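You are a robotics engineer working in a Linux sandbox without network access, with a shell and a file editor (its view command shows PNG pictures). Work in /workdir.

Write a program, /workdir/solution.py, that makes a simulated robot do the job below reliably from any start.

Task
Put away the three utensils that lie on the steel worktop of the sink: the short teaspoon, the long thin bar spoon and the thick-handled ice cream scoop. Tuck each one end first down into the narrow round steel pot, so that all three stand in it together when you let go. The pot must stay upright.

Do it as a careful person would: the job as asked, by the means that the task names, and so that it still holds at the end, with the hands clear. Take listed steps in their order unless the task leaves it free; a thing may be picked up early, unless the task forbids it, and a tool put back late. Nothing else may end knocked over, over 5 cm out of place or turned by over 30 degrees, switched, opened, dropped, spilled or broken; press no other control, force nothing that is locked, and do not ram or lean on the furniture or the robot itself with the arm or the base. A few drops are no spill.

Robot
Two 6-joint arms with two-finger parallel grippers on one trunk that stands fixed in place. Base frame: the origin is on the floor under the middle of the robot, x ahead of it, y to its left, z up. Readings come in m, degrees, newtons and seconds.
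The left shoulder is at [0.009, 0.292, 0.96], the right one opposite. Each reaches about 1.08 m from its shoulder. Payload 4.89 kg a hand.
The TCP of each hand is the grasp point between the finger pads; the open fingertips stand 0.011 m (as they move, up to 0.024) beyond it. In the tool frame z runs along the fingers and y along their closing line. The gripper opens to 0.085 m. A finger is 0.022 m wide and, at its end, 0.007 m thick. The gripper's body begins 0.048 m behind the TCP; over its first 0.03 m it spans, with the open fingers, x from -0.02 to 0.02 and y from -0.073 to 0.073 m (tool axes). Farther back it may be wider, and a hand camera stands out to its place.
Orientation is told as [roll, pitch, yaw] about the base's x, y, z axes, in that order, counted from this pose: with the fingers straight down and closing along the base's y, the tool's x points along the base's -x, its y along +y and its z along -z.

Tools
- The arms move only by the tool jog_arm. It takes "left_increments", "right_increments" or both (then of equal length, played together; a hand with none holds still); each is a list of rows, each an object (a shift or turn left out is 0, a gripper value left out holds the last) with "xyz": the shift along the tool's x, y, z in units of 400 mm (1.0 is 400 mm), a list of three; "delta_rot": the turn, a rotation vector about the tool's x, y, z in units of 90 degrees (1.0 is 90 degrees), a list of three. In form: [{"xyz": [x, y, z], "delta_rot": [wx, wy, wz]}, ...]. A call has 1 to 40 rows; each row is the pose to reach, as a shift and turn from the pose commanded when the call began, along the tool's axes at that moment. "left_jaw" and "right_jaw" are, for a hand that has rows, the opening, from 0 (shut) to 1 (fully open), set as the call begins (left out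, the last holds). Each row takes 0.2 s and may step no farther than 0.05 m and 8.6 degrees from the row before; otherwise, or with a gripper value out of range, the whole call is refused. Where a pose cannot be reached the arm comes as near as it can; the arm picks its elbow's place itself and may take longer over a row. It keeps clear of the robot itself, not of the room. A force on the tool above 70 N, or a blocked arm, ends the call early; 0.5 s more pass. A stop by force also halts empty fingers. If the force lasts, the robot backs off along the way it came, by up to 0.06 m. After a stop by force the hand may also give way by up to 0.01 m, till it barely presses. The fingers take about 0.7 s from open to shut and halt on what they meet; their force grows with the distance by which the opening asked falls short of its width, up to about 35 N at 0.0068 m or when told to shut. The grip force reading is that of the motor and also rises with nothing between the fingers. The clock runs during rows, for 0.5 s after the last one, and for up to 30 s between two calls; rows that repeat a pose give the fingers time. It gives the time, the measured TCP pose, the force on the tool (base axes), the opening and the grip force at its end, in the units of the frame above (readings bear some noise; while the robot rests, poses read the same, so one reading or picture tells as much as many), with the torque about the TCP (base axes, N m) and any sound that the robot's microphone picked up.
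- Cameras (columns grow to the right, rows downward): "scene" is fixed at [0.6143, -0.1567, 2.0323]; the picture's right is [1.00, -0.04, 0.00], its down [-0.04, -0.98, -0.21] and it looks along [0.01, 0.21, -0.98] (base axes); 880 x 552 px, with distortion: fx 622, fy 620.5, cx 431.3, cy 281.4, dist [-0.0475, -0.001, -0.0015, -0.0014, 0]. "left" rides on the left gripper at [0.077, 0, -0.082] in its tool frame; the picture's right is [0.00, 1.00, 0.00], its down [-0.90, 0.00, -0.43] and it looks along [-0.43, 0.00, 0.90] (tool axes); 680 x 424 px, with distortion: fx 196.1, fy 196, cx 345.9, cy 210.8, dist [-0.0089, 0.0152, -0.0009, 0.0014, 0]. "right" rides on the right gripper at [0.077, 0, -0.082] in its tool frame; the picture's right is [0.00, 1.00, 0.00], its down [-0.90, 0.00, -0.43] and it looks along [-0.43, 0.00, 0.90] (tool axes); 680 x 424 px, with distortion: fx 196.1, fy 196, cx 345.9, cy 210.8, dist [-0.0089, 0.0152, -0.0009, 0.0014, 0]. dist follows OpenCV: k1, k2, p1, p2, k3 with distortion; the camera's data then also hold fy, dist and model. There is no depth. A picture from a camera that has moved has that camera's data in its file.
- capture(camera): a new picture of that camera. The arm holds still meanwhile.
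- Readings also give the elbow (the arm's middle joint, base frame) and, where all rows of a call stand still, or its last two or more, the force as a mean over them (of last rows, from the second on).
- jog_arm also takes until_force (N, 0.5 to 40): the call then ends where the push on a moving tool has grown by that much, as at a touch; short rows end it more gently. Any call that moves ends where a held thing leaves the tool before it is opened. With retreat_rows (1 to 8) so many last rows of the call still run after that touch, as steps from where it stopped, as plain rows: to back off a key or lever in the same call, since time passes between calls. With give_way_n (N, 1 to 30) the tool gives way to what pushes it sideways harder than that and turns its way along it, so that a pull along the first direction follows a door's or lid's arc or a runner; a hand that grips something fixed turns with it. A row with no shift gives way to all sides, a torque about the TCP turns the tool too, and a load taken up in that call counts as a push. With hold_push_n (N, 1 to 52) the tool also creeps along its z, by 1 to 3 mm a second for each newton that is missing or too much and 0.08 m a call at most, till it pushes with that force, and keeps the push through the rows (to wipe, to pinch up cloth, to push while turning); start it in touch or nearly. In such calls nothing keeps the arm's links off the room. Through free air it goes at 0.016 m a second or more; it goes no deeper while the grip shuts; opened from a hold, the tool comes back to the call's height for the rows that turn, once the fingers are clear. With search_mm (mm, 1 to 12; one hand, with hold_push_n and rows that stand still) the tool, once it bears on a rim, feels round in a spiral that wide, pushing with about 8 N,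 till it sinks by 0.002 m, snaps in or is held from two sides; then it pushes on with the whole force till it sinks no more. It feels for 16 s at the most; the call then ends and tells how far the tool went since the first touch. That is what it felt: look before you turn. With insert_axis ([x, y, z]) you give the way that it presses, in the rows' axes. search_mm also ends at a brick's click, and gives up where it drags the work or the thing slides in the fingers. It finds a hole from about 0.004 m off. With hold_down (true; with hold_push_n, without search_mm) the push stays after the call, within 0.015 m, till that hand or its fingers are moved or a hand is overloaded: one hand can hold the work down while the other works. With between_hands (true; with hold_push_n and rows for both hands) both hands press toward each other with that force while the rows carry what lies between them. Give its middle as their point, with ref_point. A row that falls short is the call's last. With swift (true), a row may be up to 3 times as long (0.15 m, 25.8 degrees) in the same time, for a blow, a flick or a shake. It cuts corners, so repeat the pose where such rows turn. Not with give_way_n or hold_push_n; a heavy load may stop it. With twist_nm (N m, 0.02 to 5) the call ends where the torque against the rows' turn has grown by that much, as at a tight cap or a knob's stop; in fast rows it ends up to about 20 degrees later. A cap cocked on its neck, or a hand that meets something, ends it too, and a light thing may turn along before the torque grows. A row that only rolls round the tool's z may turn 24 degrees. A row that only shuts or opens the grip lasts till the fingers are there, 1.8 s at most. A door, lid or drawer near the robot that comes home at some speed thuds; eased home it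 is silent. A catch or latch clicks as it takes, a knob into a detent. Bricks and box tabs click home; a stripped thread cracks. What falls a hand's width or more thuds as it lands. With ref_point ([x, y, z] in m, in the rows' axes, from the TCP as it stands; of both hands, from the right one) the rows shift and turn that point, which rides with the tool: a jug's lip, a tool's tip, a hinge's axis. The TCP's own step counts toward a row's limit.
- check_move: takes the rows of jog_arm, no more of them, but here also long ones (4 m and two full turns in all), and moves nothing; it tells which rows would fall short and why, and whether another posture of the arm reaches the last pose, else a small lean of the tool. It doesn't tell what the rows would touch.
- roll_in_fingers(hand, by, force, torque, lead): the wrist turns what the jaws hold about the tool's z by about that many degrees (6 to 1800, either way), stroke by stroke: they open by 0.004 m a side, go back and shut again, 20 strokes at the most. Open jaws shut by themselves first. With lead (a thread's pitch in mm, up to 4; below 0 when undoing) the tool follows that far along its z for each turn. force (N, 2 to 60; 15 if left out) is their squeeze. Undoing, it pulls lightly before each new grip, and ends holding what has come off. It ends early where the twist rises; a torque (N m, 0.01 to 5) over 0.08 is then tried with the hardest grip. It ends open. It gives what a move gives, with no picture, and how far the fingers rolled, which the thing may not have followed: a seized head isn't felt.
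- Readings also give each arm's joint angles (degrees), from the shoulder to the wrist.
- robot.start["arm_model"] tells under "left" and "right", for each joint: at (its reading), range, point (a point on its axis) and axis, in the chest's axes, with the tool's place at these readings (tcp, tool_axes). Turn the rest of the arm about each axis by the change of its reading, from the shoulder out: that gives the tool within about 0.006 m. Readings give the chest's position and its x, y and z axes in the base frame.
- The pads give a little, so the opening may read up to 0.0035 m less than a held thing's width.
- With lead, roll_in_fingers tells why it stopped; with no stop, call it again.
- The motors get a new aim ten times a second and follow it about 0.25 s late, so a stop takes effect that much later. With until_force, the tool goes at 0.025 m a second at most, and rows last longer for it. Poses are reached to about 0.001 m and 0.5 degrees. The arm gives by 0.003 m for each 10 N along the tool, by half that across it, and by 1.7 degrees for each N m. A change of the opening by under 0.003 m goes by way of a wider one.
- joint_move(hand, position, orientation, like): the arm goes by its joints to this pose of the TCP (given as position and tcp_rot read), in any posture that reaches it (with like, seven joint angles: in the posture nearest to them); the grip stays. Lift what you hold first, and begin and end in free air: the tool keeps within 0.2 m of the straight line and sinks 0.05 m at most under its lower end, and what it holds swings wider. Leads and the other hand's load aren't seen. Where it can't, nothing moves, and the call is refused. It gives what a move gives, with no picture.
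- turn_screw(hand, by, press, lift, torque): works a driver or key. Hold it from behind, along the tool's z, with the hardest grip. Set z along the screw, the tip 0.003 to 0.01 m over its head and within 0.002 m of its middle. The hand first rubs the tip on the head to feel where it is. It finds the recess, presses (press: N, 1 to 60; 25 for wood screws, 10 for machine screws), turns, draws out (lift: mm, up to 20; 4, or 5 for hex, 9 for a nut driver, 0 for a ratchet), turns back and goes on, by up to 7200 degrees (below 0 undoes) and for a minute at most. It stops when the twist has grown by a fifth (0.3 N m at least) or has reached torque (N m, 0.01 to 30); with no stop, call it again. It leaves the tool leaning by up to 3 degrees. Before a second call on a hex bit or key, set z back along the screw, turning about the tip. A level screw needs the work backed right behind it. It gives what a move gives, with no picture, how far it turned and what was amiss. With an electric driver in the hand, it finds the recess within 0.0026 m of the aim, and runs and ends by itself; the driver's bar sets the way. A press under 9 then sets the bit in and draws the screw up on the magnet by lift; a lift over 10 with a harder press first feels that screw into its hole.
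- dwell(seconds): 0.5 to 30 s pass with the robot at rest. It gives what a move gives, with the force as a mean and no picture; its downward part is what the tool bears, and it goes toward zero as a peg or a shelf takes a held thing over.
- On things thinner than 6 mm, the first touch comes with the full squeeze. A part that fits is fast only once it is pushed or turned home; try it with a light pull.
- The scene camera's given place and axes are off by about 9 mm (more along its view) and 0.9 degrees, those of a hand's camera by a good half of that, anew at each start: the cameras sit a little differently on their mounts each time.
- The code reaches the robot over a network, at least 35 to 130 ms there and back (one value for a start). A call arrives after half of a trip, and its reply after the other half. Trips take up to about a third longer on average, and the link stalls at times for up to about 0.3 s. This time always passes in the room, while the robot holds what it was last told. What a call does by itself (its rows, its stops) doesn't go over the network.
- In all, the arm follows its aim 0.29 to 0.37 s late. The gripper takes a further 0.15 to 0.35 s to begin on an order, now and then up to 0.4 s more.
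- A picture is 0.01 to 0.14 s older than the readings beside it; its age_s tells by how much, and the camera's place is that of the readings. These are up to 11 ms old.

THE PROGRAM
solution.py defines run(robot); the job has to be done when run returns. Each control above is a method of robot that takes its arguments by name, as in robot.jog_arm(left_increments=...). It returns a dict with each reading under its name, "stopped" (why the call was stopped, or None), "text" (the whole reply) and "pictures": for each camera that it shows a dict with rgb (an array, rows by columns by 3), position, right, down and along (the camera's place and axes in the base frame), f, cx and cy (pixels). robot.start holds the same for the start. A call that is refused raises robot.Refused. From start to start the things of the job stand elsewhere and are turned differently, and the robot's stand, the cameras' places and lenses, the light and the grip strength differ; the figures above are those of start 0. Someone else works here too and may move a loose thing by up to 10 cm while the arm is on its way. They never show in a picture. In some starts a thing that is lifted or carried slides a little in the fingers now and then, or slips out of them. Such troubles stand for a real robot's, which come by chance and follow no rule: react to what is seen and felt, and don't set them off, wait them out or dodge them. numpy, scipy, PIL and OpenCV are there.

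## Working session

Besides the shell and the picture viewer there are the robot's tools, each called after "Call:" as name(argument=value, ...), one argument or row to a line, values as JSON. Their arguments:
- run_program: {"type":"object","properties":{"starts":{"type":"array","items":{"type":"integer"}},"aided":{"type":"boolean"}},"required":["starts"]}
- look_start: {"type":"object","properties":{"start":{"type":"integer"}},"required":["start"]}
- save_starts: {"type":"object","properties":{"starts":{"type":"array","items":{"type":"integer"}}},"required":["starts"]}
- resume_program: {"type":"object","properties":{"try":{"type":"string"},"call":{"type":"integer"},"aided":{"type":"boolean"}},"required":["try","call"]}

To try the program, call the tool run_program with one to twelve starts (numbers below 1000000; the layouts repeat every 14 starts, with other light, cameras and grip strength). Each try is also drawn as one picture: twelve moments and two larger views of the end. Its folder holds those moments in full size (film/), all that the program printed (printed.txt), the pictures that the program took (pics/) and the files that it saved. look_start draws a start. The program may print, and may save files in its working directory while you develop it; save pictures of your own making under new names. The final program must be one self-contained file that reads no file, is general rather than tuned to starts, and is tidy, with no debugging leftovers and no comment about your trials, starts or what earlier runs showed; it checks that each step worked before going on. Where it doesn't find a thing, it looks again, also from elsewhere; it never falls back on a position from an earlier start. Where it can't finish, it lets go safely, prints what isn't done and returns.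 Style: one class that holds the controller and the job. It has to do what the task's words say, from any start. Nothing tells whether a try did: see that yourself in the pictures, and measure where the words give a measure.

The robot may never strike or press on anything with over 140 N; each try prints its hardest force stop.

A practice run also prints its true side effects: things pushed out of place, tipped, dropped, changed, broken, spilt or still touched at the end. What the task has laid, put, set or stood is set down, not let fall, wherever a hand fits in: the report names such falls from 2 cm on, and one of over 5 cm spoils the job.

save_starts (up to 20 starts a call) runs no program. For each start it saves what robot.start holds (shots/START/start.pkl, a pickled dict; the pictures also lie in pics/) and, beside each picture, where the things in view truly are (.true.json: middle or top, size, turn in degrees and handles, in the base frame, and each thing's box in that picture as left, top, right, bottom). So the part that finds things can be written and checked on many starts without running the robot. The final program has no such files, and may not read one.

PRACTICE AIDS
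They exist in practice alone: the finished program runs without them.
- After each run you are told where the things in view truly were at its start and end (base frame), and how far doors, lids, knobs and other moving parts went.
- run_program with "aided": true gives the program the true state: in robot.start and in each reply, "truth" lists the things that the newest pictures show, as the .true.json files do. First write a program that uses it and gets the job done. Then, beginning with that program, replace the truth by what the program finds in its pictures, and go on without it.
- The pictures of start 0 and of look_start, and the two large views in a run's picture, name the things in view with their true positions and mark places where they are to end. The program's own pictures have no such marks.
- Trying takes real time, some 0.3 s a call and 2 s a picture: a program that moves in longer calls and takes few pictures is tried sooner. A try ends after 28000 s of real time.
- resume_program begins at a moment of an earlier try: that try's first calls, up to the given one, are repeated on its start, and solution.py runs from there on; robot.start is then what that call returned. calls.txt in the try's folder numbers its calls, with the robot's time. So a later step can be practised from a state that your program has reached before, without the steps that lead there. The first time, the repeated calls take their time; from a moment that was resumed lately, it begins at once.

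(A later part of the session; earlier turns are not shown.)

```bash
cd /workdir/dev; cat p3_arm.py; cat tail.py
```

```text
# ---------------------------------------------------------------- arm and room
# Joints are in radians: swing, shoulder, elbow, wrist tilt, wrist swivel, wrist roll.

def read_arm(start, hand):
    model = start["arm_model"][hand]
    points = np.array(model["point"]) + start["chest position"]
    across, along = np.array(model["axis"][1]), np.array(model["axis"][6])
    limits = np.delete(model["range"], 2, 0) + [5.0, -5.0]
    limits[2, 0], limits[4] = 15, (25, 155)  # well away from a stretched elbow and a flat wrist
    return Record(side=1 if hand == "left" else -1, base=points[0], limits=limits * DEG,
                  offsets=(points[[1, 3, 5]] - points[0]) @ across,
                  upper=np.linalg.norm(np.cross(points[3] - points[1], across)),
                  fore=np.linalg.norm(np.cross(points[4] - points[3], across)),
                  wrist=np.linalg.norm(np.cross(points[6] - points[5], along)),
                  tool=abs((np.add(model["tcp"], start["chest position"]) - points[5]) @ along))


def joints_for(arm, T):
    """The joints, elbow up, that give these tool poses, and how far they are within their limits."""
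    x, z = T[..., :3, 0], T[..., :3, 2]
    hub = place(T) - arm.tool * z - arm.base
    swing = azimuth(hub) - np.arcsin(np.clip(arm.offsets[2] / np.hypot(hub[..., 0], hub[..., 1]), -1, 1))
    out = heading(swing)
    across = np.cross(EZ, out)
    link = unit(np.cross(z, across))
    wrist = hub - arm.wrist * link
    ahead, up = dot(wrist, out), wrist[..., 2]
    elbow = np.arccos(np.clip((ahead ** 2 + up ** 2 - arm.upper ** 2 - arm.fore ** 2)
                              / (2 * arm.upper * arm.fore), -1, 1))
    shoulder = np.arctan2(ahead, up) - np.arctan2(arm.fore * np.sin(elbow), arm.upper + arm.fore * np.cos(elbow))
    q = np.stack([-arm.side * swing, shoulder, elbow, shoulder + elbow + np.arctan2(link[..., 2], dot(link, out)),
                  np.arccos(np.clip(-arm.side * dot(z, across), -1, 1)),
                  arm.side * np.arctan2(dot(np.cross(link, x), z), -dot(link, x))], -1)
    return q, np.minimum(q - arm.limits[:, 0], arm.limits[:, 1] - q).min(-1)


def posture(arm, q):
    """The tool poses at these joints, with the centres and radii of balls that cover the arm."""
    swing, shoulder, elbow, tilt, swivel, roll = (q[..., i, None] for i in range(6))
    out = heading(-arm.side * swing[..., 0])
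    across = np.cross(EZ, out)
    bend = arm.base + arm.upper * (np.sin(shoulder) * out + np.cos(shoulder) * EZ)
    wrist = bend + arm.fore * (np.sin(shoulder + elbow) * out + np.cos(shoulder + elbow) * EZ)
    link = np.cos(tilt - shoulder - elbow) * out + np.sin(tilt - shoulder - elbow) * EZ
    z = np.sin(swivel) * np.cross(across, link) - arm.side * np.cos(swivel) * across
    x = arm.side * np.sin(roll) * np.cross(z, link) - np.cos(roll) * link
    knuckle = wrist + arm.offsets[2] * across
    hub = knuckle + arm.wrist * link
    balls = [(arm.base + t * (bend - arm.base) + arm.offsets[0] * across, 0.07) for t in (0.5, 0.75, 1)]
    balls += [(bend + t * (wrist - bend) + arm.offsets[1] * across, 0.055) for t in np.linspace(0, 1, 7)]
    balls += [(point, 0.05) for point in ((wrist + knuckle) / 2, knuckle - 0.025 * link, (knuckle + hub) / 2,
                                          hub - 0.025 * z, hub + 0.03 * z)]
    return (pose(hub + arm.tool * z, axes_from(x, z)), np.stack([ball[0] for ball in balls], -2),
            np.array([ball[1] for ball in balls]))


def fingertips(gap):
    """How far the fingertips stand beyond the TCP; they swing on links as they close."""
    return np.sqrt(0.057 ** 2 - (gap / 2 - 0.0055) ** 2) - 0.0328


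def hand_balls(gap):
    """Balls (x, y, z, radius) in the tool frame that cover the finger pads, and the rest of the hand."""
    tip, half = fingertips(gap), gap / 2
    pads = [(x, side * (half + 0.005), tip - back, 0.006)
            for x in (-0.006, 0.006) for side in (-1, 1) for back in (0.006, 0.017, 0.028)]
    body = [(0, side * y, z, radius) for side in (-1, 1)
            for y, z, radius in ((half + 0.008, tip - 0.048, 0.018), (0.033 + 0.4 * half, -0.045, 0.02),
                                 (0.052, -0.07, 0.022))]
    body += [(0, 0, -0.08, 0.036), (0, 0, -0.12, 0.043), (0, 0, -0.165, 0.043),
             (0.082, 0, -0.092, 0.032), (0.055, 0, -0.12, 0.026)]
    return np.array(pads), np.array(body)


def arm_balls(arm, T, gap):
    """The centres and radii of balls that cover an arm with its hand at the tool pose T."""
    _, centres, radii = posture(arm, joints_for(arm, T)[0])
    balls = np.vstack(hand_balls(gap))
    return np.vstack([centres, carry(T, balls[:, :3])]), np.r_[radii, balls[:, 3]]


def distances(points, room):
    """From each point to the nearest obstacle other than the worktop."""
    def past(side, above):
        return np.where((side > 0) & (above > 0), np.hypot(side, above), np.maximum(side, above))

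    nearest = BACK_WALL - points[..., 0]
    for centre, radius, top in room.posts:
        nearest = np.minimum(nearest, past(flat_distance(points, centre) - radius, points[..., 2] - top))
    if room.pot is not None:
        wall = np.abs(flat_distance(points, room.pot) - (POT_RADIUS + POT_BORE) / 2) - (POT_RADIUS - POT_BORE) / 2
        nearest = np.minimum(nearest, past(wall, points[..., 2] - WORKTOP - POT_HEIGHT))
    flat = points.reshape(-1, 3).astype(np.float32)
    for centres, radii in room.balls:
        middle = centres.mean(0)
        near = np.linalg.norm(flat - middle, axis=1) < (np.linalg.norm(centres - middle, axis=1) + radii).max() + 0.12
        gaps = np.full(len(flat), np.inf)
        gaps[near] = (cdist(flat[near], centres) - radii).min(1)
        nearest = np.minimum(nearest, gaps.reshape(nearest.shape))
    return nearest


def clearance(points, radii, room, worktop=True):
    """The least free space around balls (..., n, 3)."""
    free = distances(points, room)
    return ((np.minimum(free, points[..., 2] - WORKTOP) if worktop else free) - radii).min(-1)


def free_space(arm, T, gap, room, load=None, low=False):
    """The room to spare for an arm, its hand and its load at these tool poses, and its joints' slack.

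    The load is given as balls in the tool frame. With low, the fingers may come down to the worktop.
    """
    q, slack = joints_for(arm, T)
    _, centres, radii = posture(arm, q)
    pads, body = hand_balls(gap)
    free = [clearance(centres, radii + 0.012, room), clearance(carry(T, body[:, :3]), body[:, 3] + 0.002, room),
            clearance(carry(T, pads[:, :3]), pads[:, 3], room, not low)]
    if load:
        free.append(clearance(carry(T, load[0]), load[1], room))
    return np.min(free, 0), slack


def lack(value, wanted, scale):
    """A cost for falling short of what is wanted."""
    return (np.maximum(wanted - value, 0) / scale) ** 2


def joint_travel(arm, T0, T1):
    return np.abs(joints_for(arm, T0)[0] - joints_for(arm, T1)[0]) @ [1, 1, 0.7, 0.5, 0.5, 0.35]


def lowest_corner(T, gap):
    """The height of the fingertips' lowest corner."""
    up = T[..., 2, :]
    return (up[..., 3] + fingertips(gap) * up[..., 2]
            - 0.009 * np.abs(up[..., 0]) - (gap / 2 + 0.005) * np.abs(up[..., 1]))


def hold_on(grip, tilt, roll, flipped):
    """A way to hold a lying utensil: the tool's pose in its frame, the fingers just off the worktop.

    The fingers point toward the handle's end by tilt; the camera is on that side unless flipped.
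    """
    x, height, width = grip
    axes = (turned(roll * DEG * EX) @ turned(tilt * DEG * EY))[:3, :3] @ FINGERS_DOWN
    tool = pose((x, 0, height), axes * [-1, -1, 1] if flipped else axes)
    lowest = min(lowest_corner(tool, width), lowest_corner(tool, width + PLAY))
    tool = tool @ pose((0.0006 - lowest) / axes[2, 2] * EZ)
    return Record(tool=tool, width=width, kind=(x, tilt, flipped),
                  cost=(tilt / 35) ** 2 + abs(roll) / 8 + lack(x, -0.025, 0.025),
                  deep=(tool @ pose(fingertips(width) * EZ))[2, 3] < 0.7 * height)


def holds_for_pot(thing, fallen):
    grips = thing.fallen_grips if fallen else thing.grips
    return [hold_on(*way) for way in itertools.product(grips, thing.tilts, thing.rolls, (False, True))]


def holds_for_shifting(thing, fallen):
    """Leaning fingers reach farther, but pass over what lies low."""
    tilts, rolls = (0, -8, 8, -18, 18, -28, 28, -38, 38), (0, -6, 6, -14, 14, -24, 24)
    grips = (thing.fallen_grips if fallen else thing.grips) + thing.other_grips
    ways = itertools.product(grips, tilts, rolls, (False, True))
    return [hold for hold in itertools.starmap(hold_on, ways) if hold.deep]


def grasp_cost(arm, T, width, room):
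    """The cost of coming down to these tool poses at the worktop and leaving them; infinite if it can't be done."""
    way = np.stack([T, T @ pose(-0.03 * EZ), T @ pose(-0.07 * EZ), pose(0.04 * EZ) @ T])
    free, slack = (v.min(0) for v in free_space(arm, way, width + PLAY, room, low=True))
    return np.where((free > 0) & (slack > 0), lack(free, 0.015, 0.008) + lack(slack, 15 * DEG, 12 * DEG), np.inf)


def way_into_pot(thing, pot, v):
    """Poses (7, n) of a utensil that keeps its lean on the way from the pot's floor up over its mouth.

    v holds (x, y) from the pot's axis of the foot, of the stem at the rim and of the foot where it
    enters, then the heading that the utensil faces and the share of its sink that is used.
    """
    heights = POT_FLOOR + thing.radii[0] + thing.sink * np.clip(v[:, 7], 0, 1), POT_HEIGHT, POT_HEIGHT + thing.radii[0]
    foot, stem, entry = (pot + np.insert(v[:, 2 * i:2 * i + 2], 2, z, 1) for i, z in enumerate(heights))
    feet = [foot + share * (entry - foot) for share in np.linspace(0, 1, 5)] + [entry + z * EZ for z in (0.015, 0.04)]
    return standing(thing, np.stack(feet), stem - foot, heading(v[:, 6]))


def plan_insertion(arm, thing, grasp, width, room, guess=None):
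    """The best way into the pot for a utensil that has the tool at the pose grasp in its frame.

    It has room to spare. The long ones end much as they will lean by themselves, both to one side.
    The short one ends nearly upright, leaning a little toward the hand, over a free way to the floor.
    The hand comes from its own side if it can, which leaves the other one room to watch.
    """
    wall = Record(posts=[], pot=room.pot, balls=[])
    rest = Record(posts=room.posts, pot=None, balls=room.balls)
    padded = Record(posts=room.posts, pot=room.pot, balls=[(centres, radii + 0.004) for centres, radii in room.balls])
    gaps = np.array([0.003, 0.004, 0.005, 0.007, 0.011, 0.011, 0.011])[:, None]
    swings = np.array([0, 0, 0.001, 0.003, 0.005, 0.005, 0.005])[:, None, None]
    floor = WORKTOP + POT_FLOOR + thing.radii[0]

    def judge_utensil(way):
        balls, tool = carry(way, thing.balls), way[0] @ grasp
        feet = balls[:, :, 0]
        outmost = np.maximum(*(flat_distance(feet + side * swings * tool[:, :3, 2], room.pot) for side in (-1, 1)))
        to_wall = np.minimum(clearance(balls, thing.radii, wall, False), POT_BORE - thing.radii[0] - outmost)
        to_rest = clearance(balls, thing.radii, rest, False)
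        cost = (lack(to_wall, gaps, 0.003).max(0) + lack(to_rest, gaps + 0.002, 0.003).max(0)
                + 100 * ((to_wall.min(0) < 0) | (to_rest.min(0) < -0.004)))
        lean = (way[0] @ thing.spine)[:, :2, 0]
        if thing.sink:
            tipping = lean + 0.12 * unit(tool[:, :2, 2])
            return (cost + ((feet[0, :, 2] - floor) / 0.025) ** 2 + dot(tipping, tipping) / 0.1 ** 2
                    + judge_drop(feet[0]) + judge_drop(place(tool)))
        return cost + 5 * (0.55 - np.linalg.norm(lean, axis=1)) + (1 - unit(lean) @ room.lean[:2]) / 0.3

    def judge_drop(top):
        column = top[:, None] - np.outer(np.linspace(0, 1, 8), EZ) * (top[:, 2] - floor)[:, None, None]
        return (lack(clearance(column, thing.radii[0], rest, False), 0.006, 0.004)
                + lack(POT_BORE - thing.radii[0] - flat_distance(top, room.pot), 0.003, 0.003))

    def judge_arm(way):
        tools = way[[0, 1, 2, 4, 6]] @ grasp
        leaving = tools[0] @ pose(np.outer((0, -0.03, -0.06), EZ))[:, None]
        stages = (tools, width), (tools[:1], (width + thing.release) / 2), (leaving, thing.release)
        free, slack = np.hstack([free_space(arm, T, gap, padded) for T, gap in stages]).min(1)
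        ahead, inward = tools[0, :, 0, 2], -arm.side * tools[0, :, 1, 2]
        cost = lack(free, 0.007, 0.003) + lack(slack, 15 * DEG, 8 * DEG) + lack(ahead, 0.2, 0.4) + lack(inward, 0, 0.5)
        return cost + 100 * ((free < 0.001) | (slack < 0))

    def judge(v):
        way = way_into_pot(thing, room.pot, v)
        return judge_utensil(way) + judge_arm(way)

    starts = [guess]
    if guess is None:
        rng, count = np.random.default_rng(0), 2500
        foot, stem, entry = (heading(rng.uniform(0, 7, count))[:, :2] * rng.uniform(0.1, 1, (count, 1)) ** 0.3
                             * (POT_BORE - thing.radii[0] - 0.003) for _ in range(3))
        tries = np.column_stack([foot, stem, (foot + stem + entry) / 3, rng.uniform(0, 7, count), np.full(count, 0.85)])
        tries = tries[np.argsort(judge_utensil(way_into_pot(thing, room.pot, tries)))[:250]]
        tries = (tries[:, None] + np.outer(np.arange(0, 360, 20) * DEG, np.eye(8)[6])).reshape(-1, 8)
        tries = tries[joints_for(arm, way_into_pot(thing, room.pot, tries)[0] @ grasp)[1] > 0][:1200]
        starts = tries[np.argsort(judge(tries))[:4]] if len(tries) else []
    ends = [climb(lambda v: -judge(v), start, [0.004] * 6 + [0.2, 0.08], 7, 100) for start in starts]
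    cost, values = min(((judge(end[None])[0], end) for end in ends), key=lambda end: end[0], default=(np.inf, None))
    return Record(cost=cost if cost < 100 else np.inf, values=values)


def viewpoints(arm, target):
    """Tool poses from which the hand's camera has target in the free middle of its view."""
    yaw, lean, swerve, distance = grid(np.arange(0, 360, 40) * DEG, np.array([0, 20, 35, 48, 60]) * DEG,
                                       np.arange(-120, 121, 24) * DEG, (0.18, 0.22, 0.27, 0.33, 0.4)).T
    z = np.sin(lean)[:, None] * heading(azimuth(target - arm.base) + swerve) - np.cos(lean)[:, None] * EZ
    axes = axes_from(np.cross(heading(yaw + swerve), z), z)
    return pose(target, axes) @ pose(-np.outer(distance, unit(EZ - 0.15 * EX)) - HAND_CAMERA)


def stride(T, step):
    """The running length of a series of poses, in steps of this many metres or the like in degrees."""
    shift = np.linalg.norm(np.diff(place(T), axis=0), axis=-1) / step
    turn = Rotation.from_matrix(np.swapaxes(T[:-1, :3, :3], 1, 2) @ T[1:, :3, :3]).magnitude() / DEG
    return np.r_[0, np.cumsum(np.maximum(shift, turn / min(7, 200 * step + 1)) + 1e-6)]


def rows_along(way, step):
    """Poses on a way (a function of shares from 0 to 1), a step apart and closer near its two ends."""
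    shares = np.linspace(0, 1, 40)
    lengths = stride(way(shares), step)
    count = int(np.ceil(lengths[-1] + min(lengths[-1], 2.0)))
    pace = np.minimum(1, np.minimum(np.arange(1, count + 1), np.arange(count, 0, -1)) / 3)
    return way(np.interp(np.cumsum(pace) / pace.sum() * lengths[-1], lengths, shares))


def straight(T0, T1):
    turn = Rotation.from_matrix(T0[:3, :3].T @ T1[:3, :3]).as_rotvec()
    return lambda shares: pose(place(T0) + np.outer(shares, place(T1) - place(T0)),
                               T0[:3, :3] @ turned(np.outer(shares, turn))[:, :3, :3])


def swung(arm, T0, T1, point):
    """The way on which the tool turns as the joints have it while a point of its frame goes straight."""
    ends = np.stack([T0, T1])
    (q0, q1), (p0, p1) = joints_for(arm, ends)[0], carry(ends, point[None])[:, 0]
    return lambda shares: pose(p0 + np.outer(shares, p1 - p0),
                               posture(arm, q0 + np.outer(shares, q1 - q0))[0][:, :3, :3]) @ pose(-point)


def parked(arm):
    return pose((0.38, 0.45 * arm.side, 1.25), FINGERS_DOWN)


def plan_route(arm, start, goal, gap, room, load, known):
    """The legs of a short way between two tool poses that keeps well clear of everything, or None.

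    It may pass through the known poses, besides some above and behind its two ends.
    """
    point = load[0].mean(0) if load else np.zeros(3)
    stops = [start, goal, parked(arm), *known]
    for T in (start, goal):
        inward = unit((arm.base - place(T)) * [1, 1, 0])
        for up, back in ((0.05, 0), (0.13, 0.03), (0.25, 0.1), (0.06, 0.15)):
            stops.append(pose(up * EZ + back * inward) @ T)
        stops.append(T @ pose(-0.08 * EZ))
    free, slack = free_space(arm, np.stack([start, goal]), gap, room, load)
    needed = np.r_[np.minimum(free - 0.003, 0.008), np.full(len(stops) - 2, 0.008)]
    least_slack = min(slack[0], 0) - 4 * DEG
    costs = np.zeros((len(stops), len(stops)))
    for i, j in itertools.combinations(range(len(stops)), 2):
        way = swung(arm, stops[i], stops[j], point)
        T = way(np.linspace(0, 1, 3 + int(stride(way(np.linspace(0, 1, 6)), 0.015)[-1])))
        free, slack = free_space(arm, T, gap, room, load)
        smooth = np.abs(np.diff(joints_for(arm, T)[0], axis=0)).max() < 25 * DEG
        if smooth and slack.min() > least_slack and free.min() > min(needed[i], needed[j]):
            risk = lack(free, 0.05, 0.015) + (lack(carry(T, point[None])[:, 0, 0], 0.72, 0.04) if load else 0)
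            costs[i, j] = 4 + stride(T, 0.015)[-1] * (1 + risk.mean())
    before = shortest_path(costs, directed=False, indices=0, return_predecessors=True)[1]
    legs, last = [], 1
    while before[last] >= 0:
        legs.insert(0, swung(arm, stops[before[last]], stops[last], point))
        last = before[last]
    return legs or None




# ================= development tail (not part of the final program)
import pickle, time, traceback
np.set_printoptions(precision=4, suppress=True, linewidth=220)
_S = Record(truth={}, n=0, m=0, job=None, scores=[], log=True)
_H = {'p': .05, 't': .007, 'i': .013, 'b': .0035}

def _truth(r, merge=False):
    t = r.get('truth')
    if t:
        t = t['things'] if isinstance(t, dict) else t
        _S.truth = {**(_S.truth if merge else {}), **{th['name']: th for th in t}}
        if 'steel spoon pot' in _S.truth: _S.truth['pot'] = _S.truth['steel spoon pot']
    return r

class _Robot:
    def __init__(s, r): s.r = r; s.start = r.start; s.Refused = r.Refused; s.calls = 0; s.moved = True; _truth(r.start)
    def jog_arm(s, **k):
        s.calls += 1; s.moved = True
        r = s.r.jog_arm(**k); h = 'left' if 'left_increments' in k else 'right'
        odd = r['stopped'] and 'as much as was asked' not in r['stopped']
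        if odd or r.get('sound') or (r['stopped'] and k.get('until_force') != 3):
            print(f"    [{s.calls}] t={r['time']} {h} rows {len(k[h+'_increments'])} pos {r[h+'_position']} F {r[h+'_force']} gap {r[h+'_finger_gap']} :: {(r['stopped'] or '')[:110 if odd else 30]} {r.get('sound') or ''}")
        return r
    def capture(s, camera):
        s.calls += 1
        r = _truth(s.r.capture(camera=camera), not s.moved); _S.pic = r['pictures'][camera]; _S.cam = camera; s.moved = False
        return r

def _state(job):
    return dict(items={v.shape.name: {a: b for a, b in vars(v).items() if a != 'shape'} for v in job.items}, hand=None,
                load=job.load.shape.name if job.load else None, mounts=dict(job.mounts), checked=job.pot_checked,
                now={k: v for k, v in job.now.items() if k not in ('pictures', 'truth', 'arm_model')})

def _off(k, T, th):
    """error of the centre (mm) and of the axis (deg)"""
    c = carry(T, np.array([[0, 0, _H[k[0]]]]))[0]; s = f"d{np.round((c - th['centre']) * 1000).astype(int).tolist()}".replace(' ', '')
    if k != 'pot' and th.get('handles'):
        a = unit(np.subtract(th['centre'], th['handles'][0])); s += f" a{np.degrees(np.arccos(np.clip(a @ T[:3, 0], -1, 1))):.0f}"
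    return s

def _report(job):
    out = []
    for it in job.items:
        k = it.shape.name
        if it.pose is None or not it.shown: continue
        T = job.where(it); s = f"{k[0]}:{it.state[0]}"
        if _S.truth.get(k): s += ' ' + _off(k, T, _S.truth[k])
        if it.state == 'lying': s += f" e{it.error * 1000:.0f}"
        if it.state == 'standing': s += f" az{np.degrees(azimuth(T[:3, 0])):.0f} el{np.degrees(np.arcsin(T[2, 0])):.0f}"
        out.append(s)
    return ' | '.join(out)

def _wrap(name, before=None, after=None):
    f = getattr(Job, name)
    def g(self, *a, **k):
        if before: before(self, *a, **k)
        r = f(self, *a, **k)
        if after: after(self, r, *a, **k)
        return r
    setattr(Job, name, g)

def _png(im): return cv2.imencode('.png', np.asarray(im))[1]
def _pre_obs(self, *a, **k): _S.before = pickle.dumps(_state(self)); _S.scores = []
def _post_obs(self, r, hand, sought=None, spot=None):
    if _S.log:
        pickle.dump(dict(pic={**_S.pic, 'rgb': _png(_S.pic['rgb'])}, cam=_S.cam, truth=_S.truth, before=pickle.loads(_S.before), after=_state(self),
                         sought=sought.shape.name if sought else None, spot=spot), open(f'obs{_S.n:03d}.pkl', 'wb'))
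    print(f"  obs{_S.n:03d} [{self.robot.calls}] t={self.now['time']} {hand} {_report(self)}  {' '.join(_S.scores)}"); _S.n += 1
_wrap('observe', _pre_obs, _post_obs)
_wrap('note', lambda self, v, it, fits, anywhere: fits and _S.scores.append(f"{it.shape.name[0]}{fits[0].score:.2f}" + (f"/{max(f.score for f in fits[1:]):.2f}" if len(fits) > 1 else '')))
def _logged(name):
    f = globals()[name]
    def g(views, thing, *a):
        r = f(views, thing, *a); th = _S.truth.get(thing.name)
        vs = [{**{k: getattr(v, k) for k in ('pose', 'focal', 'centre', 'dist', 'pot')}, 'rgb': _png(v.rgb), 'clear': _png(v.clear.astype(np.uint8))} for v in views]
        if _S.log: pickle.dump(dict(kind=name, views=vs, name=thing.name, args=a, result=vars(r), truth=_S.truth), open(f'fit{_S.m:03d}.pkl', 'wb'))
        extra = str(np.round(r.values * [1000, 1000, 1000, 57.3, 57.3, 57.3]).astype(int).tolist()) + (' taken ' + _off(thing.name, a[0], th) if th else '') if name == 'fit_held' else ''
        print(f"    fit{_S.m:03d} {name[4:]} {thing.name[:3]} {r.score:.2f} {np.round(r.scores, 2).tolist()} {_off(thing.name, r.pose, th) if th else ''} {extra}"); _S.m += 1
        return r
    globals()[name] = g
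_logged('fit_held'); _logged('fit_standing')
_wrap('take_stock', None, lambda self, r: print('ready', _report(self), _S.scores[-4:]))
_wrap('pick_up', lambda self, it, hand, hold: print('PICK', it.shape.name, hand, hold.kind, f'cost {hold.cost:.1f} t={self.now["time"]}'), lambda self, r, it, *a: print('  width', it.width))
_wrap('check_pot', None, lambda self, r: print('CHECKED', _report(self), 'truth pot', _S.truth.get('pot', {}).get('centre')))
_wrap('lay_down', lambda self, *a: print('LAY DOWN'))
_wrap("unload", lambda self, s: print('UNLOAD in pot' if s else 'UNLOAD', f'[{self.robot.calls}] foot', np.round((self.foot(self.load) - place(self.pot.pose)) * 1000)))
def _post_plan(self, plan, *a):
    al = (plan.tools[0] @ self.load.pose @ self.load.shape.spine)[:3, 0]; z = plan.tools[0][:3, 2]
    print(f"  plan cost {plan.cost:.1f} lean {np.degrees(np.arccos(al[2])):.0f} dir {np.degrees(azimuth(al)):.0f} tool az {np.degrees(azimuth(z)):.0f} el {np.degrees(np.arcsin(-z[2])):.0f} v {np.round(plan.values[:6] * 1000).astype(int).tolist()} foot z {plan.feet[0, 2]:.3f}")
_wrap('plan_way_in', None, _post_plan)

def run(robot):
    t0 = time.process_time()
    job = Job(_Robot(robot))
    try: job.run()
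    except Exception: print(traceback.format_exc())
    print('END t', job.now['time'], 'cpu', round(time.process_time() - t0), {v.shape.name: v.state for v in job.items})
```

```bash
cd /workdir/dev; sed -n 1,360p p4_job.py
```

```text
# ---------------------------------------------------------------- the job

SURE, LIKELY, FAINT, IN_HAND = 0.6, 0.45, 0.36, 0.3  # scores of a fit
CLOSE, NEAR, ROUGH = 0.007, 0.015, 0.035  # how far off a place may be; the scene camera gives a rough one
SWAY = 0.12  # how far a load may have swung unseen in the fingers, in radians


class Job:
    """Controls the robot and does the job.

    A step that does not work raises RuntimeError, or LookupError where a thing is nowhere to be seen.
    Each thing is known as an item whose state is missing, lying, held or standing; its pose is
    given in the base frame, but in the tool frame while held and from the pot's foot while standing.
    """

    def __init__(self, robot):
        self.robot, self.now = robot, robot.start
        self.setbacks = (RuntimeError, LookupError, ValueError, cv2.error, robot.Refused)
        self.arms = {hand: read_arm(robot.start, hand) for hand in HANDS}
        self.mounts = {hand: camera_mount(make_view(robot.start["pictures"][hand]), self.tool(hand)) for hand in HANDS}
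        self.items = [Record(shape=thing, state="missing", pose=None, error=np.inf, shown=False, score=0,
                             fallen=False, failed_places=[], tried_holds=[]) for thing in (POT, *UTENSILS)]
        self.pot, *self.utensils = self.items
        self.load = None
        self.trail = {hand: [] for hand in HANDS}  # tool poses that the hands have come through
        self.pot_views, self.pot_checked = [], False  # since the pot was last touched
        self.snags = []  # places in the pot where the load's foot has caught
        self.supported = list(WORK_AREA)  # places where the worktop is known to bear things
        self.spots = grid(np.arange(0.6, 1.25, 0.01), np.arange(-0.6, 0.8, 0.01), [WORKTOP])[None]
        self.orange = np.zeros(self.spots.shape[:2])
        self.rng = np.random.default_rng(0)

    # ------------------------------------------------------------ what is known

    def tool(self, hand):
        turn = Rotation.from_euler("xyz", self.now[f"{hand}_tcp_rot"], degrees=True).as_matrix()
        return pose(self.now[f"{hand}_position"], turn @ FINGERS_DOWN)

    def gap(self, hand):
        return float(np.clip(self.now[f"{hand}_finger_gap"], 0, FULL_GAP))

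    def body(self, hand):
        return arm_balls(self.arms[hand], self.tool(hand), self.gap(hand))

    def free_hands(self):
        return [OTHER[self.load.hand]] if self.load else HANDS

    def where(self, item):
        if item.state == "held":
            return self.tool(item.hand) @ item.pose
        return self.pot.pose @ item.pose if item.state == "standing" else item.pose

    def foot(self, item):
        return carry(self.where(item), item.shape.ends)[0]

    def contents(self):
        return [item for item in self.utensils if item.state == "standing"]

    def load_balls(self, hand, sway):
        if hand in self.free_hands():
            return None
        centres = carry(self.load.pose, self.load.shape.balls)
        return centres, self.load.shape.radii + sway * np.linalg.norm(centres, axis=1)

    def room(self, hand=None, without=None):
        """What a hand has to keep clear of, or either hand with the other one out of the way.

        What is only roughly known is taken larger.
        """
        leans = [item.pose[:3, 0] * [1, 1, 0] for item in self.contents()]
        room = Record(posts=[TAP_ZONE], pot=None, balls=[self.body(OTHER[hand])] if hand else [],
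                      lean=unit(sum(leans, 0.01 * EX)))
        if self.orange.max() > 1:
            room.posts.append((self.spots[0, self.orange.argmax()], BOTTLE_RADIUS, WORKTOP + BOTTLE_HEIGHT))
        for item in self.items:
            if item.pose is None or item is without or (item is self.load and hand == item.hand):
                continue
            error = max(item.error, self.pot.error) if item.state == "standing" else item.error
            doubt = np.clip(error - CLOSE, 0, ROUGH)
            if item is not self.pot:
                room.balls.append((carry(self.where(item), item.shape.balls), item.shape.radii + doubt))
                continue
            room.pot = place(item.pose)
            if doubt:
                room.posts.append((room.pot, POT_RADIUS + doubt, WORKTOP + POT_HEIGHT))
        return room

    def pot_touched(self):
        self.pot_views, self.pot_checked, self.pot.error = [], False, max(self.pot.error, 2 * CLOSE)
        for item in self.contents():
            item.shown = False

    # ------------------------------------------------------------ moving

    def send(self, hand, poses, gap=None, touch=None):
        """Runs a hand through the poses. With touch, it stops at that force and tells if it did."""
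        poses = np.concatenate([poses, poses[-1:]])
        while len(poses):
            count = min(40, np.searchsorted(stride(poses, 1.0), 22))
            steps, goal, poses = np.linalg.inv(self.tool(hand)) @ poses[:count], poses[count - 1], poses[count:]
            turns = Rotation.from_matrix(steps[:, :3, :3]).as_rotvec() / (90 * DEG)
            order = {f"{hand}_increments": [{"xyz": shift.tolist(), "delta_rot": turn.tolist()}
                                            for shift, turn in zip(place(steps) / 0.4, turns)]}
            if gap is not None:
                order[f"{hand}_jaw"] = min(1.0, gap / FULL_GAP)
            if touch:
                order["until_force"] = touch
            self.now = self.robot.jog_arm(**order)
            stopped = self.now["stopped"] or ""
            if self.load and (self.gap(self.load.hand) < 0.4 * self.load.width or "left the tool" in stopped):
                self.lose_load()
            if touch and "as much as was asked" in stopped:
                return True
            if stopped or np.linalg.norm(place(self.tool(hand)) - place(goal)) > 0.012:
                raise RuntimeError(f"the {hand} hand did not get there: {stopped or 'it fell short'}")
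        return False

    def shift(self, hand, goal, step=0.015, **options):
        return self.send(hand, rows_along(straight(self.tool(hand), goal), step), **options)

    def set_fingers(self, hand, gap):
        self.now = self.robot.jog_arm(**{f"{hand}_increments": [{}], f"{hand}_jaw": min(1.0, gap / FULL_GAP)})

    def route(self, hand, goal, gap=None, sway=SWAY):
        """A free way to a tool pose; if there is no plain one, by where the hand has been and by random places."""
        ends = self.tool(hand), goal
        task = self.arms[hand], *ends, gap or self.gap(hand), self.room(hand), self.load_balls(hand, sway)
        detours = [pose(self.rng.uniform([-0.2, -0.2, 0], 0.2)) @ T for T in 6 * ends]
        return plan_route(*task, []) or plan_route(*task, self.trail[hand][-6:] + detours)

    def follow(self, hand, legs, gap=None):
        if not legs:
            raise RuntimeError(f"no free way for the {hand} hand")
        self.trail[hand] += [leg(np.zeros(1))[0] for leg in legs]
        step = 0.038 if hand in self.free_hands() else 0.028
        self.send(hand, np.concatenate([rows_along(leg, step) for leg in legs]), gap)

    def travel(self, hand, goal, gap=None, sway=SWAY):
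        self.follow(hand, self.route(hand, goal, gap, sway), gap)

    def is_parked(self, hand):
        return np.linalg.norm(place(self.tool(hand)) - place(parked(self.arms[hand]))) < 0.02

    def park(self, hand):
        if hand in self.free_hands() and not self.is_parked(hand):
            self.travel(hand, parked(self.arms[hand]))

    # ------------------------------------------------------------ seeing

    def view(self, camera, picture=None):
        view = make_view(picture or self.robot.capture(camera=camera)["pictures"][camera])
        view.error = ROUGH if camera == "scene" else 0
        for hand in HANDS:
            if hand == camera:
                view.pose = self.tool(hand) @ self.mounts[hand]
                cover_fingers(view, self.tool(hand), self.gap(hand))
            else:
                cover(view, *self.body(hand))
        self.orange += orange_votes(view, self.spots)
        return view

    def apart(self, view, item):
        """The view with the other things covered, so that they are not taken for this one."""
        view = Record(**{**vars(view), "clear": view.clear.copy()})
        for other in self.items:
            if other is item or other.state == "missing" or not (other.shown or other.error < NEAR):
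                continue
            if other is self.pot and item.state in ("held", "standing"):
                cover(view, place(other.pose) + POT.rim, 0.001)
            elif not (item is self.pot and other.state == "lying"):
                cover(view, carry(self.where(other), other.shape.balls), other.shape.radii)
        return view

    def aligned(self, view):
        """A view of the pot, shifted so that it shows the pot just where that is known to be."""
        pot = place(self.pot.pose)
        return Record(**{**vars(view), "pose": pose(pot - view.pot_shown) @ view.pose, "pot": pot})

    def note(self, view, item, fits, anywhere):
        """Takes the best fit of a thing on the worktop, if it is closer than what is known or shows it elsewhere.

        A new place counts as rough until a second view agrees.
        """
        best, item.shown = 0, False
        for found in fits:
            sight = place(view.pose) - place(found.pose)
            error = view.error or 0.012 * (sight @ sight) / sight[2]
            ends = carry(found.pose, item.shape.ends)
            agrees = item.state == "lying" and (flat_distance(ends, carry(item.pose, item.shape.ends)).max()
                                                < 1.5 * (error + item.error))
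            score = found.score - 0.06 * sum(flat_distance(ends, failed).max() < NEAR for failed in item.failed_places)
            needed = FAINT if agrees and item.error < NEAR else LIKELY if agrees or anywhere else np.inf
            if score > needed and score + 0.15 * agrees > best:
                best, item.shown = score + 0.15 * agrees, True
                taken = found.pose, found.score, agrees, error if agrees else max(error, 1.5 * NEAR)
        if not item.shown:
            return
        T, item.score, agrees, error = taken
        if item is self.pot:
            view.pot_shown = place(T)
            if not agrees:
                self.pot_touched()
        if not agrees or error < 1.3 * item.error:
            item.state, item.pose, item.error = "lying", T, min(error, item.error) if agrees else error

    def track(self, view, item, spot=None):
        """Looks for a thing on the worktop where it was last seen and, if need be, round about there or spot."""
        clear, fits, anywhere = self.apart(view, item), [], spot is not None
        if (item.state == "lying" and match(clear, item.shape, item.pose[None])[1][0] @ item.shape.weights > 0.45
                and np.linalg.norm(place(item.pose) - place(view.pose)) < 0.6):
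            fits.append(fit_lying(clear, item.shape, item.pose))
        if (fits or anywhere) and (item.error > NEAR or anywhere and not (fits and fits[0].score > SURE)):
            fits += search(clear, item.shape, spot if anywhere else place(item.pose), (0.14, 0.14))
        self.note(view, item, fits, anywhere)

    def observe(self, hand, sought=None, spot=None):
        """Takes a picture with a hand's camera and brings up to date all that it shows."""
        view = self.view(hand)
        for item in self.items:
            if item.state == "lying" and item is not sought:
                self.track(view, item)
        if sought:
            self.track(view, sought, spot)
        if sought is self.pot and self.pot.shown and not self.pot_checked:
            self.pot_views.append(view)
        return view

    def track_standing(self, item):
        views = [self.apart(self.aligned(view), item) for view in self.pot_views]
        found = fit_standing(views, item.shape, self.where(item), place(self.pot.pose))
        item.shown = found.score > item.shape.shows_at
        if item.shown:
            item.pose, item.error = np.linalg.inv(self.pot.pose) @ found.pose, 0

    def track_load(self, before):
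        """Sees from the side where the pot is, and from both hands how the load sits in the fingers.

        Returns the side view. Given an earlier one from the same place, a short piece of the rim
        is enough to show that the pot still stands where it did.
        """
        item, tool = self.load, self.tool(self.load.hand)
        side, item.shown = self.observe(OTHER[item.hand]), False
        if before and not self.pot.shown:
            side.pot_shown = before.pot_shown
            found, seen = match(self.apart(self.aligned(side), self.pot), POT, self.pot.pose[None])
            self.pot.shown = found.item() > FAINT * max(seen.item(), 0.15)
        if self.pot.shown:
            views = [self.apart(view, item) for view in (self.aligned(side), self.view(item.hand))]
            found = fit_held(views, item.shape, tool @ item.taken, tool, item.width)
            item.shown = found.score > IN_HAND
            if item.shown:
                item.pose = np.linalg.inv(tool) @ found.pose
        return side

    def watch_cost(self, eyes, mouth, lined_up):
        """How poorly cameras at these places would see the rim and the load, now and with the tool lined up."""
        item, sight, rim = self.load, unit(mouth - eyes), place(self.pot.pose) + POT.rim[::6]
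        swing = unit(np.cross(lined_up[:3, 1], EZ))
        cost = ((sight[:, 2] + 0.7) / 0.12) ** 2 + ((np.abs(sight @ swing) - 0.25) / 0.2) ** 2
        for tool in (self.tool(item.hand), lined_up):
            arm = arm_balls(self.arms[item.hand], tool, item.width)
            cost += (covered_share(rim, eyes, *arm) / 0.2) ** 2
            cost += (covered_share(carry(tool @ item.pose, item.shape.balls), eyes, *arm) / 0.4) ** 2
        return cost

    def go_to_see(self, target, earlier, tools=None):
        """Brings a free hand to where it has a good view of target, away from earlier camera places.

        Given the tool poses of the load's way into the pot, it watches that from the side and leaves it free.
        Returns the hand, or None if neither can go.
        """
        choices = []
        for hand in self.free_hands():
            arm, room = self.arms[hand], self.room(hand if self.load else None)
            T = viewpoints(arm, target)
            eyes = place(T @ pose(HAND_CAMERA))
            sight, distance = unit(target - eyes), np.linalg.norm(target - eyes, axis=1)
            in_the_way = distances(target + np.linspace(0.25, 0.9, 8)[:, None, None] * (eyes - target), room).min(0)
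            cost = (8 * distance + lack(in_the_way, 0.025, 0.02) + 0.4 * joint_travel(arm, self.tool(hand), T)
                    + (not self.is_parked(OTHER[hand])) + 0.3 * self.rng.random(len(T)))
            if tools is None:
                cost += lack(-sight[:, 2], 0.9, 0.15)
                room.balls += [fall_zone(item.shape, room.pot) for item in self.contents() if item.error > NEAR]
            else:
                cost += self.watch_cost(eyes, target, tools[-2]) + 6 * distance
                for tool in tools[[0, -1]]:
                    room.balls.append(arm_balls(self.arms[OTHER[hand]], tool, self.load.shape.release))
                room.balls.append(fall_zone(self.load.shape, room.pot))
            for before in earlier:
                cost += lack(np.linalg.norm(eyes - before, axis=1), 0.15, 0.07)
            free, slack = free_space(arm, T, FULL_GAP, room)
            cost += lack(free, 0.055, 0.02) + np.where((free < 0.02) | (slack < 3 * DEG), np.inf, 0)
            choices += [(cost[i], hand, T[i], eyes[i]) for i in np.argsort(cost)[:5] if cost[i] < np.inf]
        for _, hand, T, eye in sorted(choices, key=lambda choice: choice[0]):
            self.park(OTHER[hand])
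            if legs := self.route(hand, T, FULL_GAP):
                earlier.append(eye)
                self.follow(hand, legs, FULL_GAP)
                return hand
        return None

    def look_at(self, item, spot, earlier):
        if hand := self.go_to_see(spot + (POT_HEIGHT if item is self.pot else 0.01) * EZ, earlier):
            self.observe(hand, item, spot)

    def candidates(self, view, item):
        """Where on the whole worktop the view suggests that a thing is, the likeliest first."""
        return search(self.apart(view, item), item.shape, WORK_CENTRE, WORK_REACH, 10)

    def places_to_search(self, item):
        if item.pose is not None:
            yield place(item.pose) * [1, 1, 0] + WORKTOP * EZ
        for hand in HANDS:
            self.park(hand)
        tried = []
        for found in self.candidates(self.view("scene"), item):
            if len(tried) < 3 and all(flat_distance(place(found.pose), spot) > 0.05 for spot in tried):
                tried.append(place(found.pose))
                yield tried[-1]
        yield from WORK_CENTRE + grid((-0.1, 0.12), (0, -0.24, 0.24), [0])

    def find(self, item, error, reach=None):
        """Looks until a thing's place is known to within error; reach limits the number of places tried."""
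        earlier, places = [], itertools.islice(self.places_to_search(item), reach)
        for _ in range(14):
            if item.state == "lying" and item.error <= error:
                return
            spot = place(item.pose) if earlier and item.shown else next(places, None)
            if spot is None:
                break
            self.look_at(item, spot, earlier)
        item.state, item.error = "missing", np.inf
        raise LookupError(f"the {item.shape.name} was not found")

    def take_stock(self):
        """Notes what the first pictures show."""
        pictures = self.robot.start["pictures"]
        for hand in HANDS:
            self.view(hand, pictures[hand])
        view = self.view("scene", pictures["scene"])
        for item in self.items:
            self.note(view, item, self.candidates(view, item), True)
        self.supported += [place(item.pose) for item in self.items if item.shown]

    def check_pot(self):
        """Looks until the pot's place is known closely and what should stand in it has been seen there."""
        if self.load:
            self.stand_back()
        self.find(self.pot, CLOSE)
        earlier = [place(view.pose) for view in self.pot_views]
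        for _ in range(4):
            if all(item.shown for item in self.contents()):
                break
            self.look_at(self.pot, place(self.pot.pose), earlier)
            if len(self.pot_views) > 1:
                for item in self.contents():
                    self.track_standing(item)
        for item in self.contents():
            self.seek_outside(item)
            item.error = min(item.error, NEAR)
```

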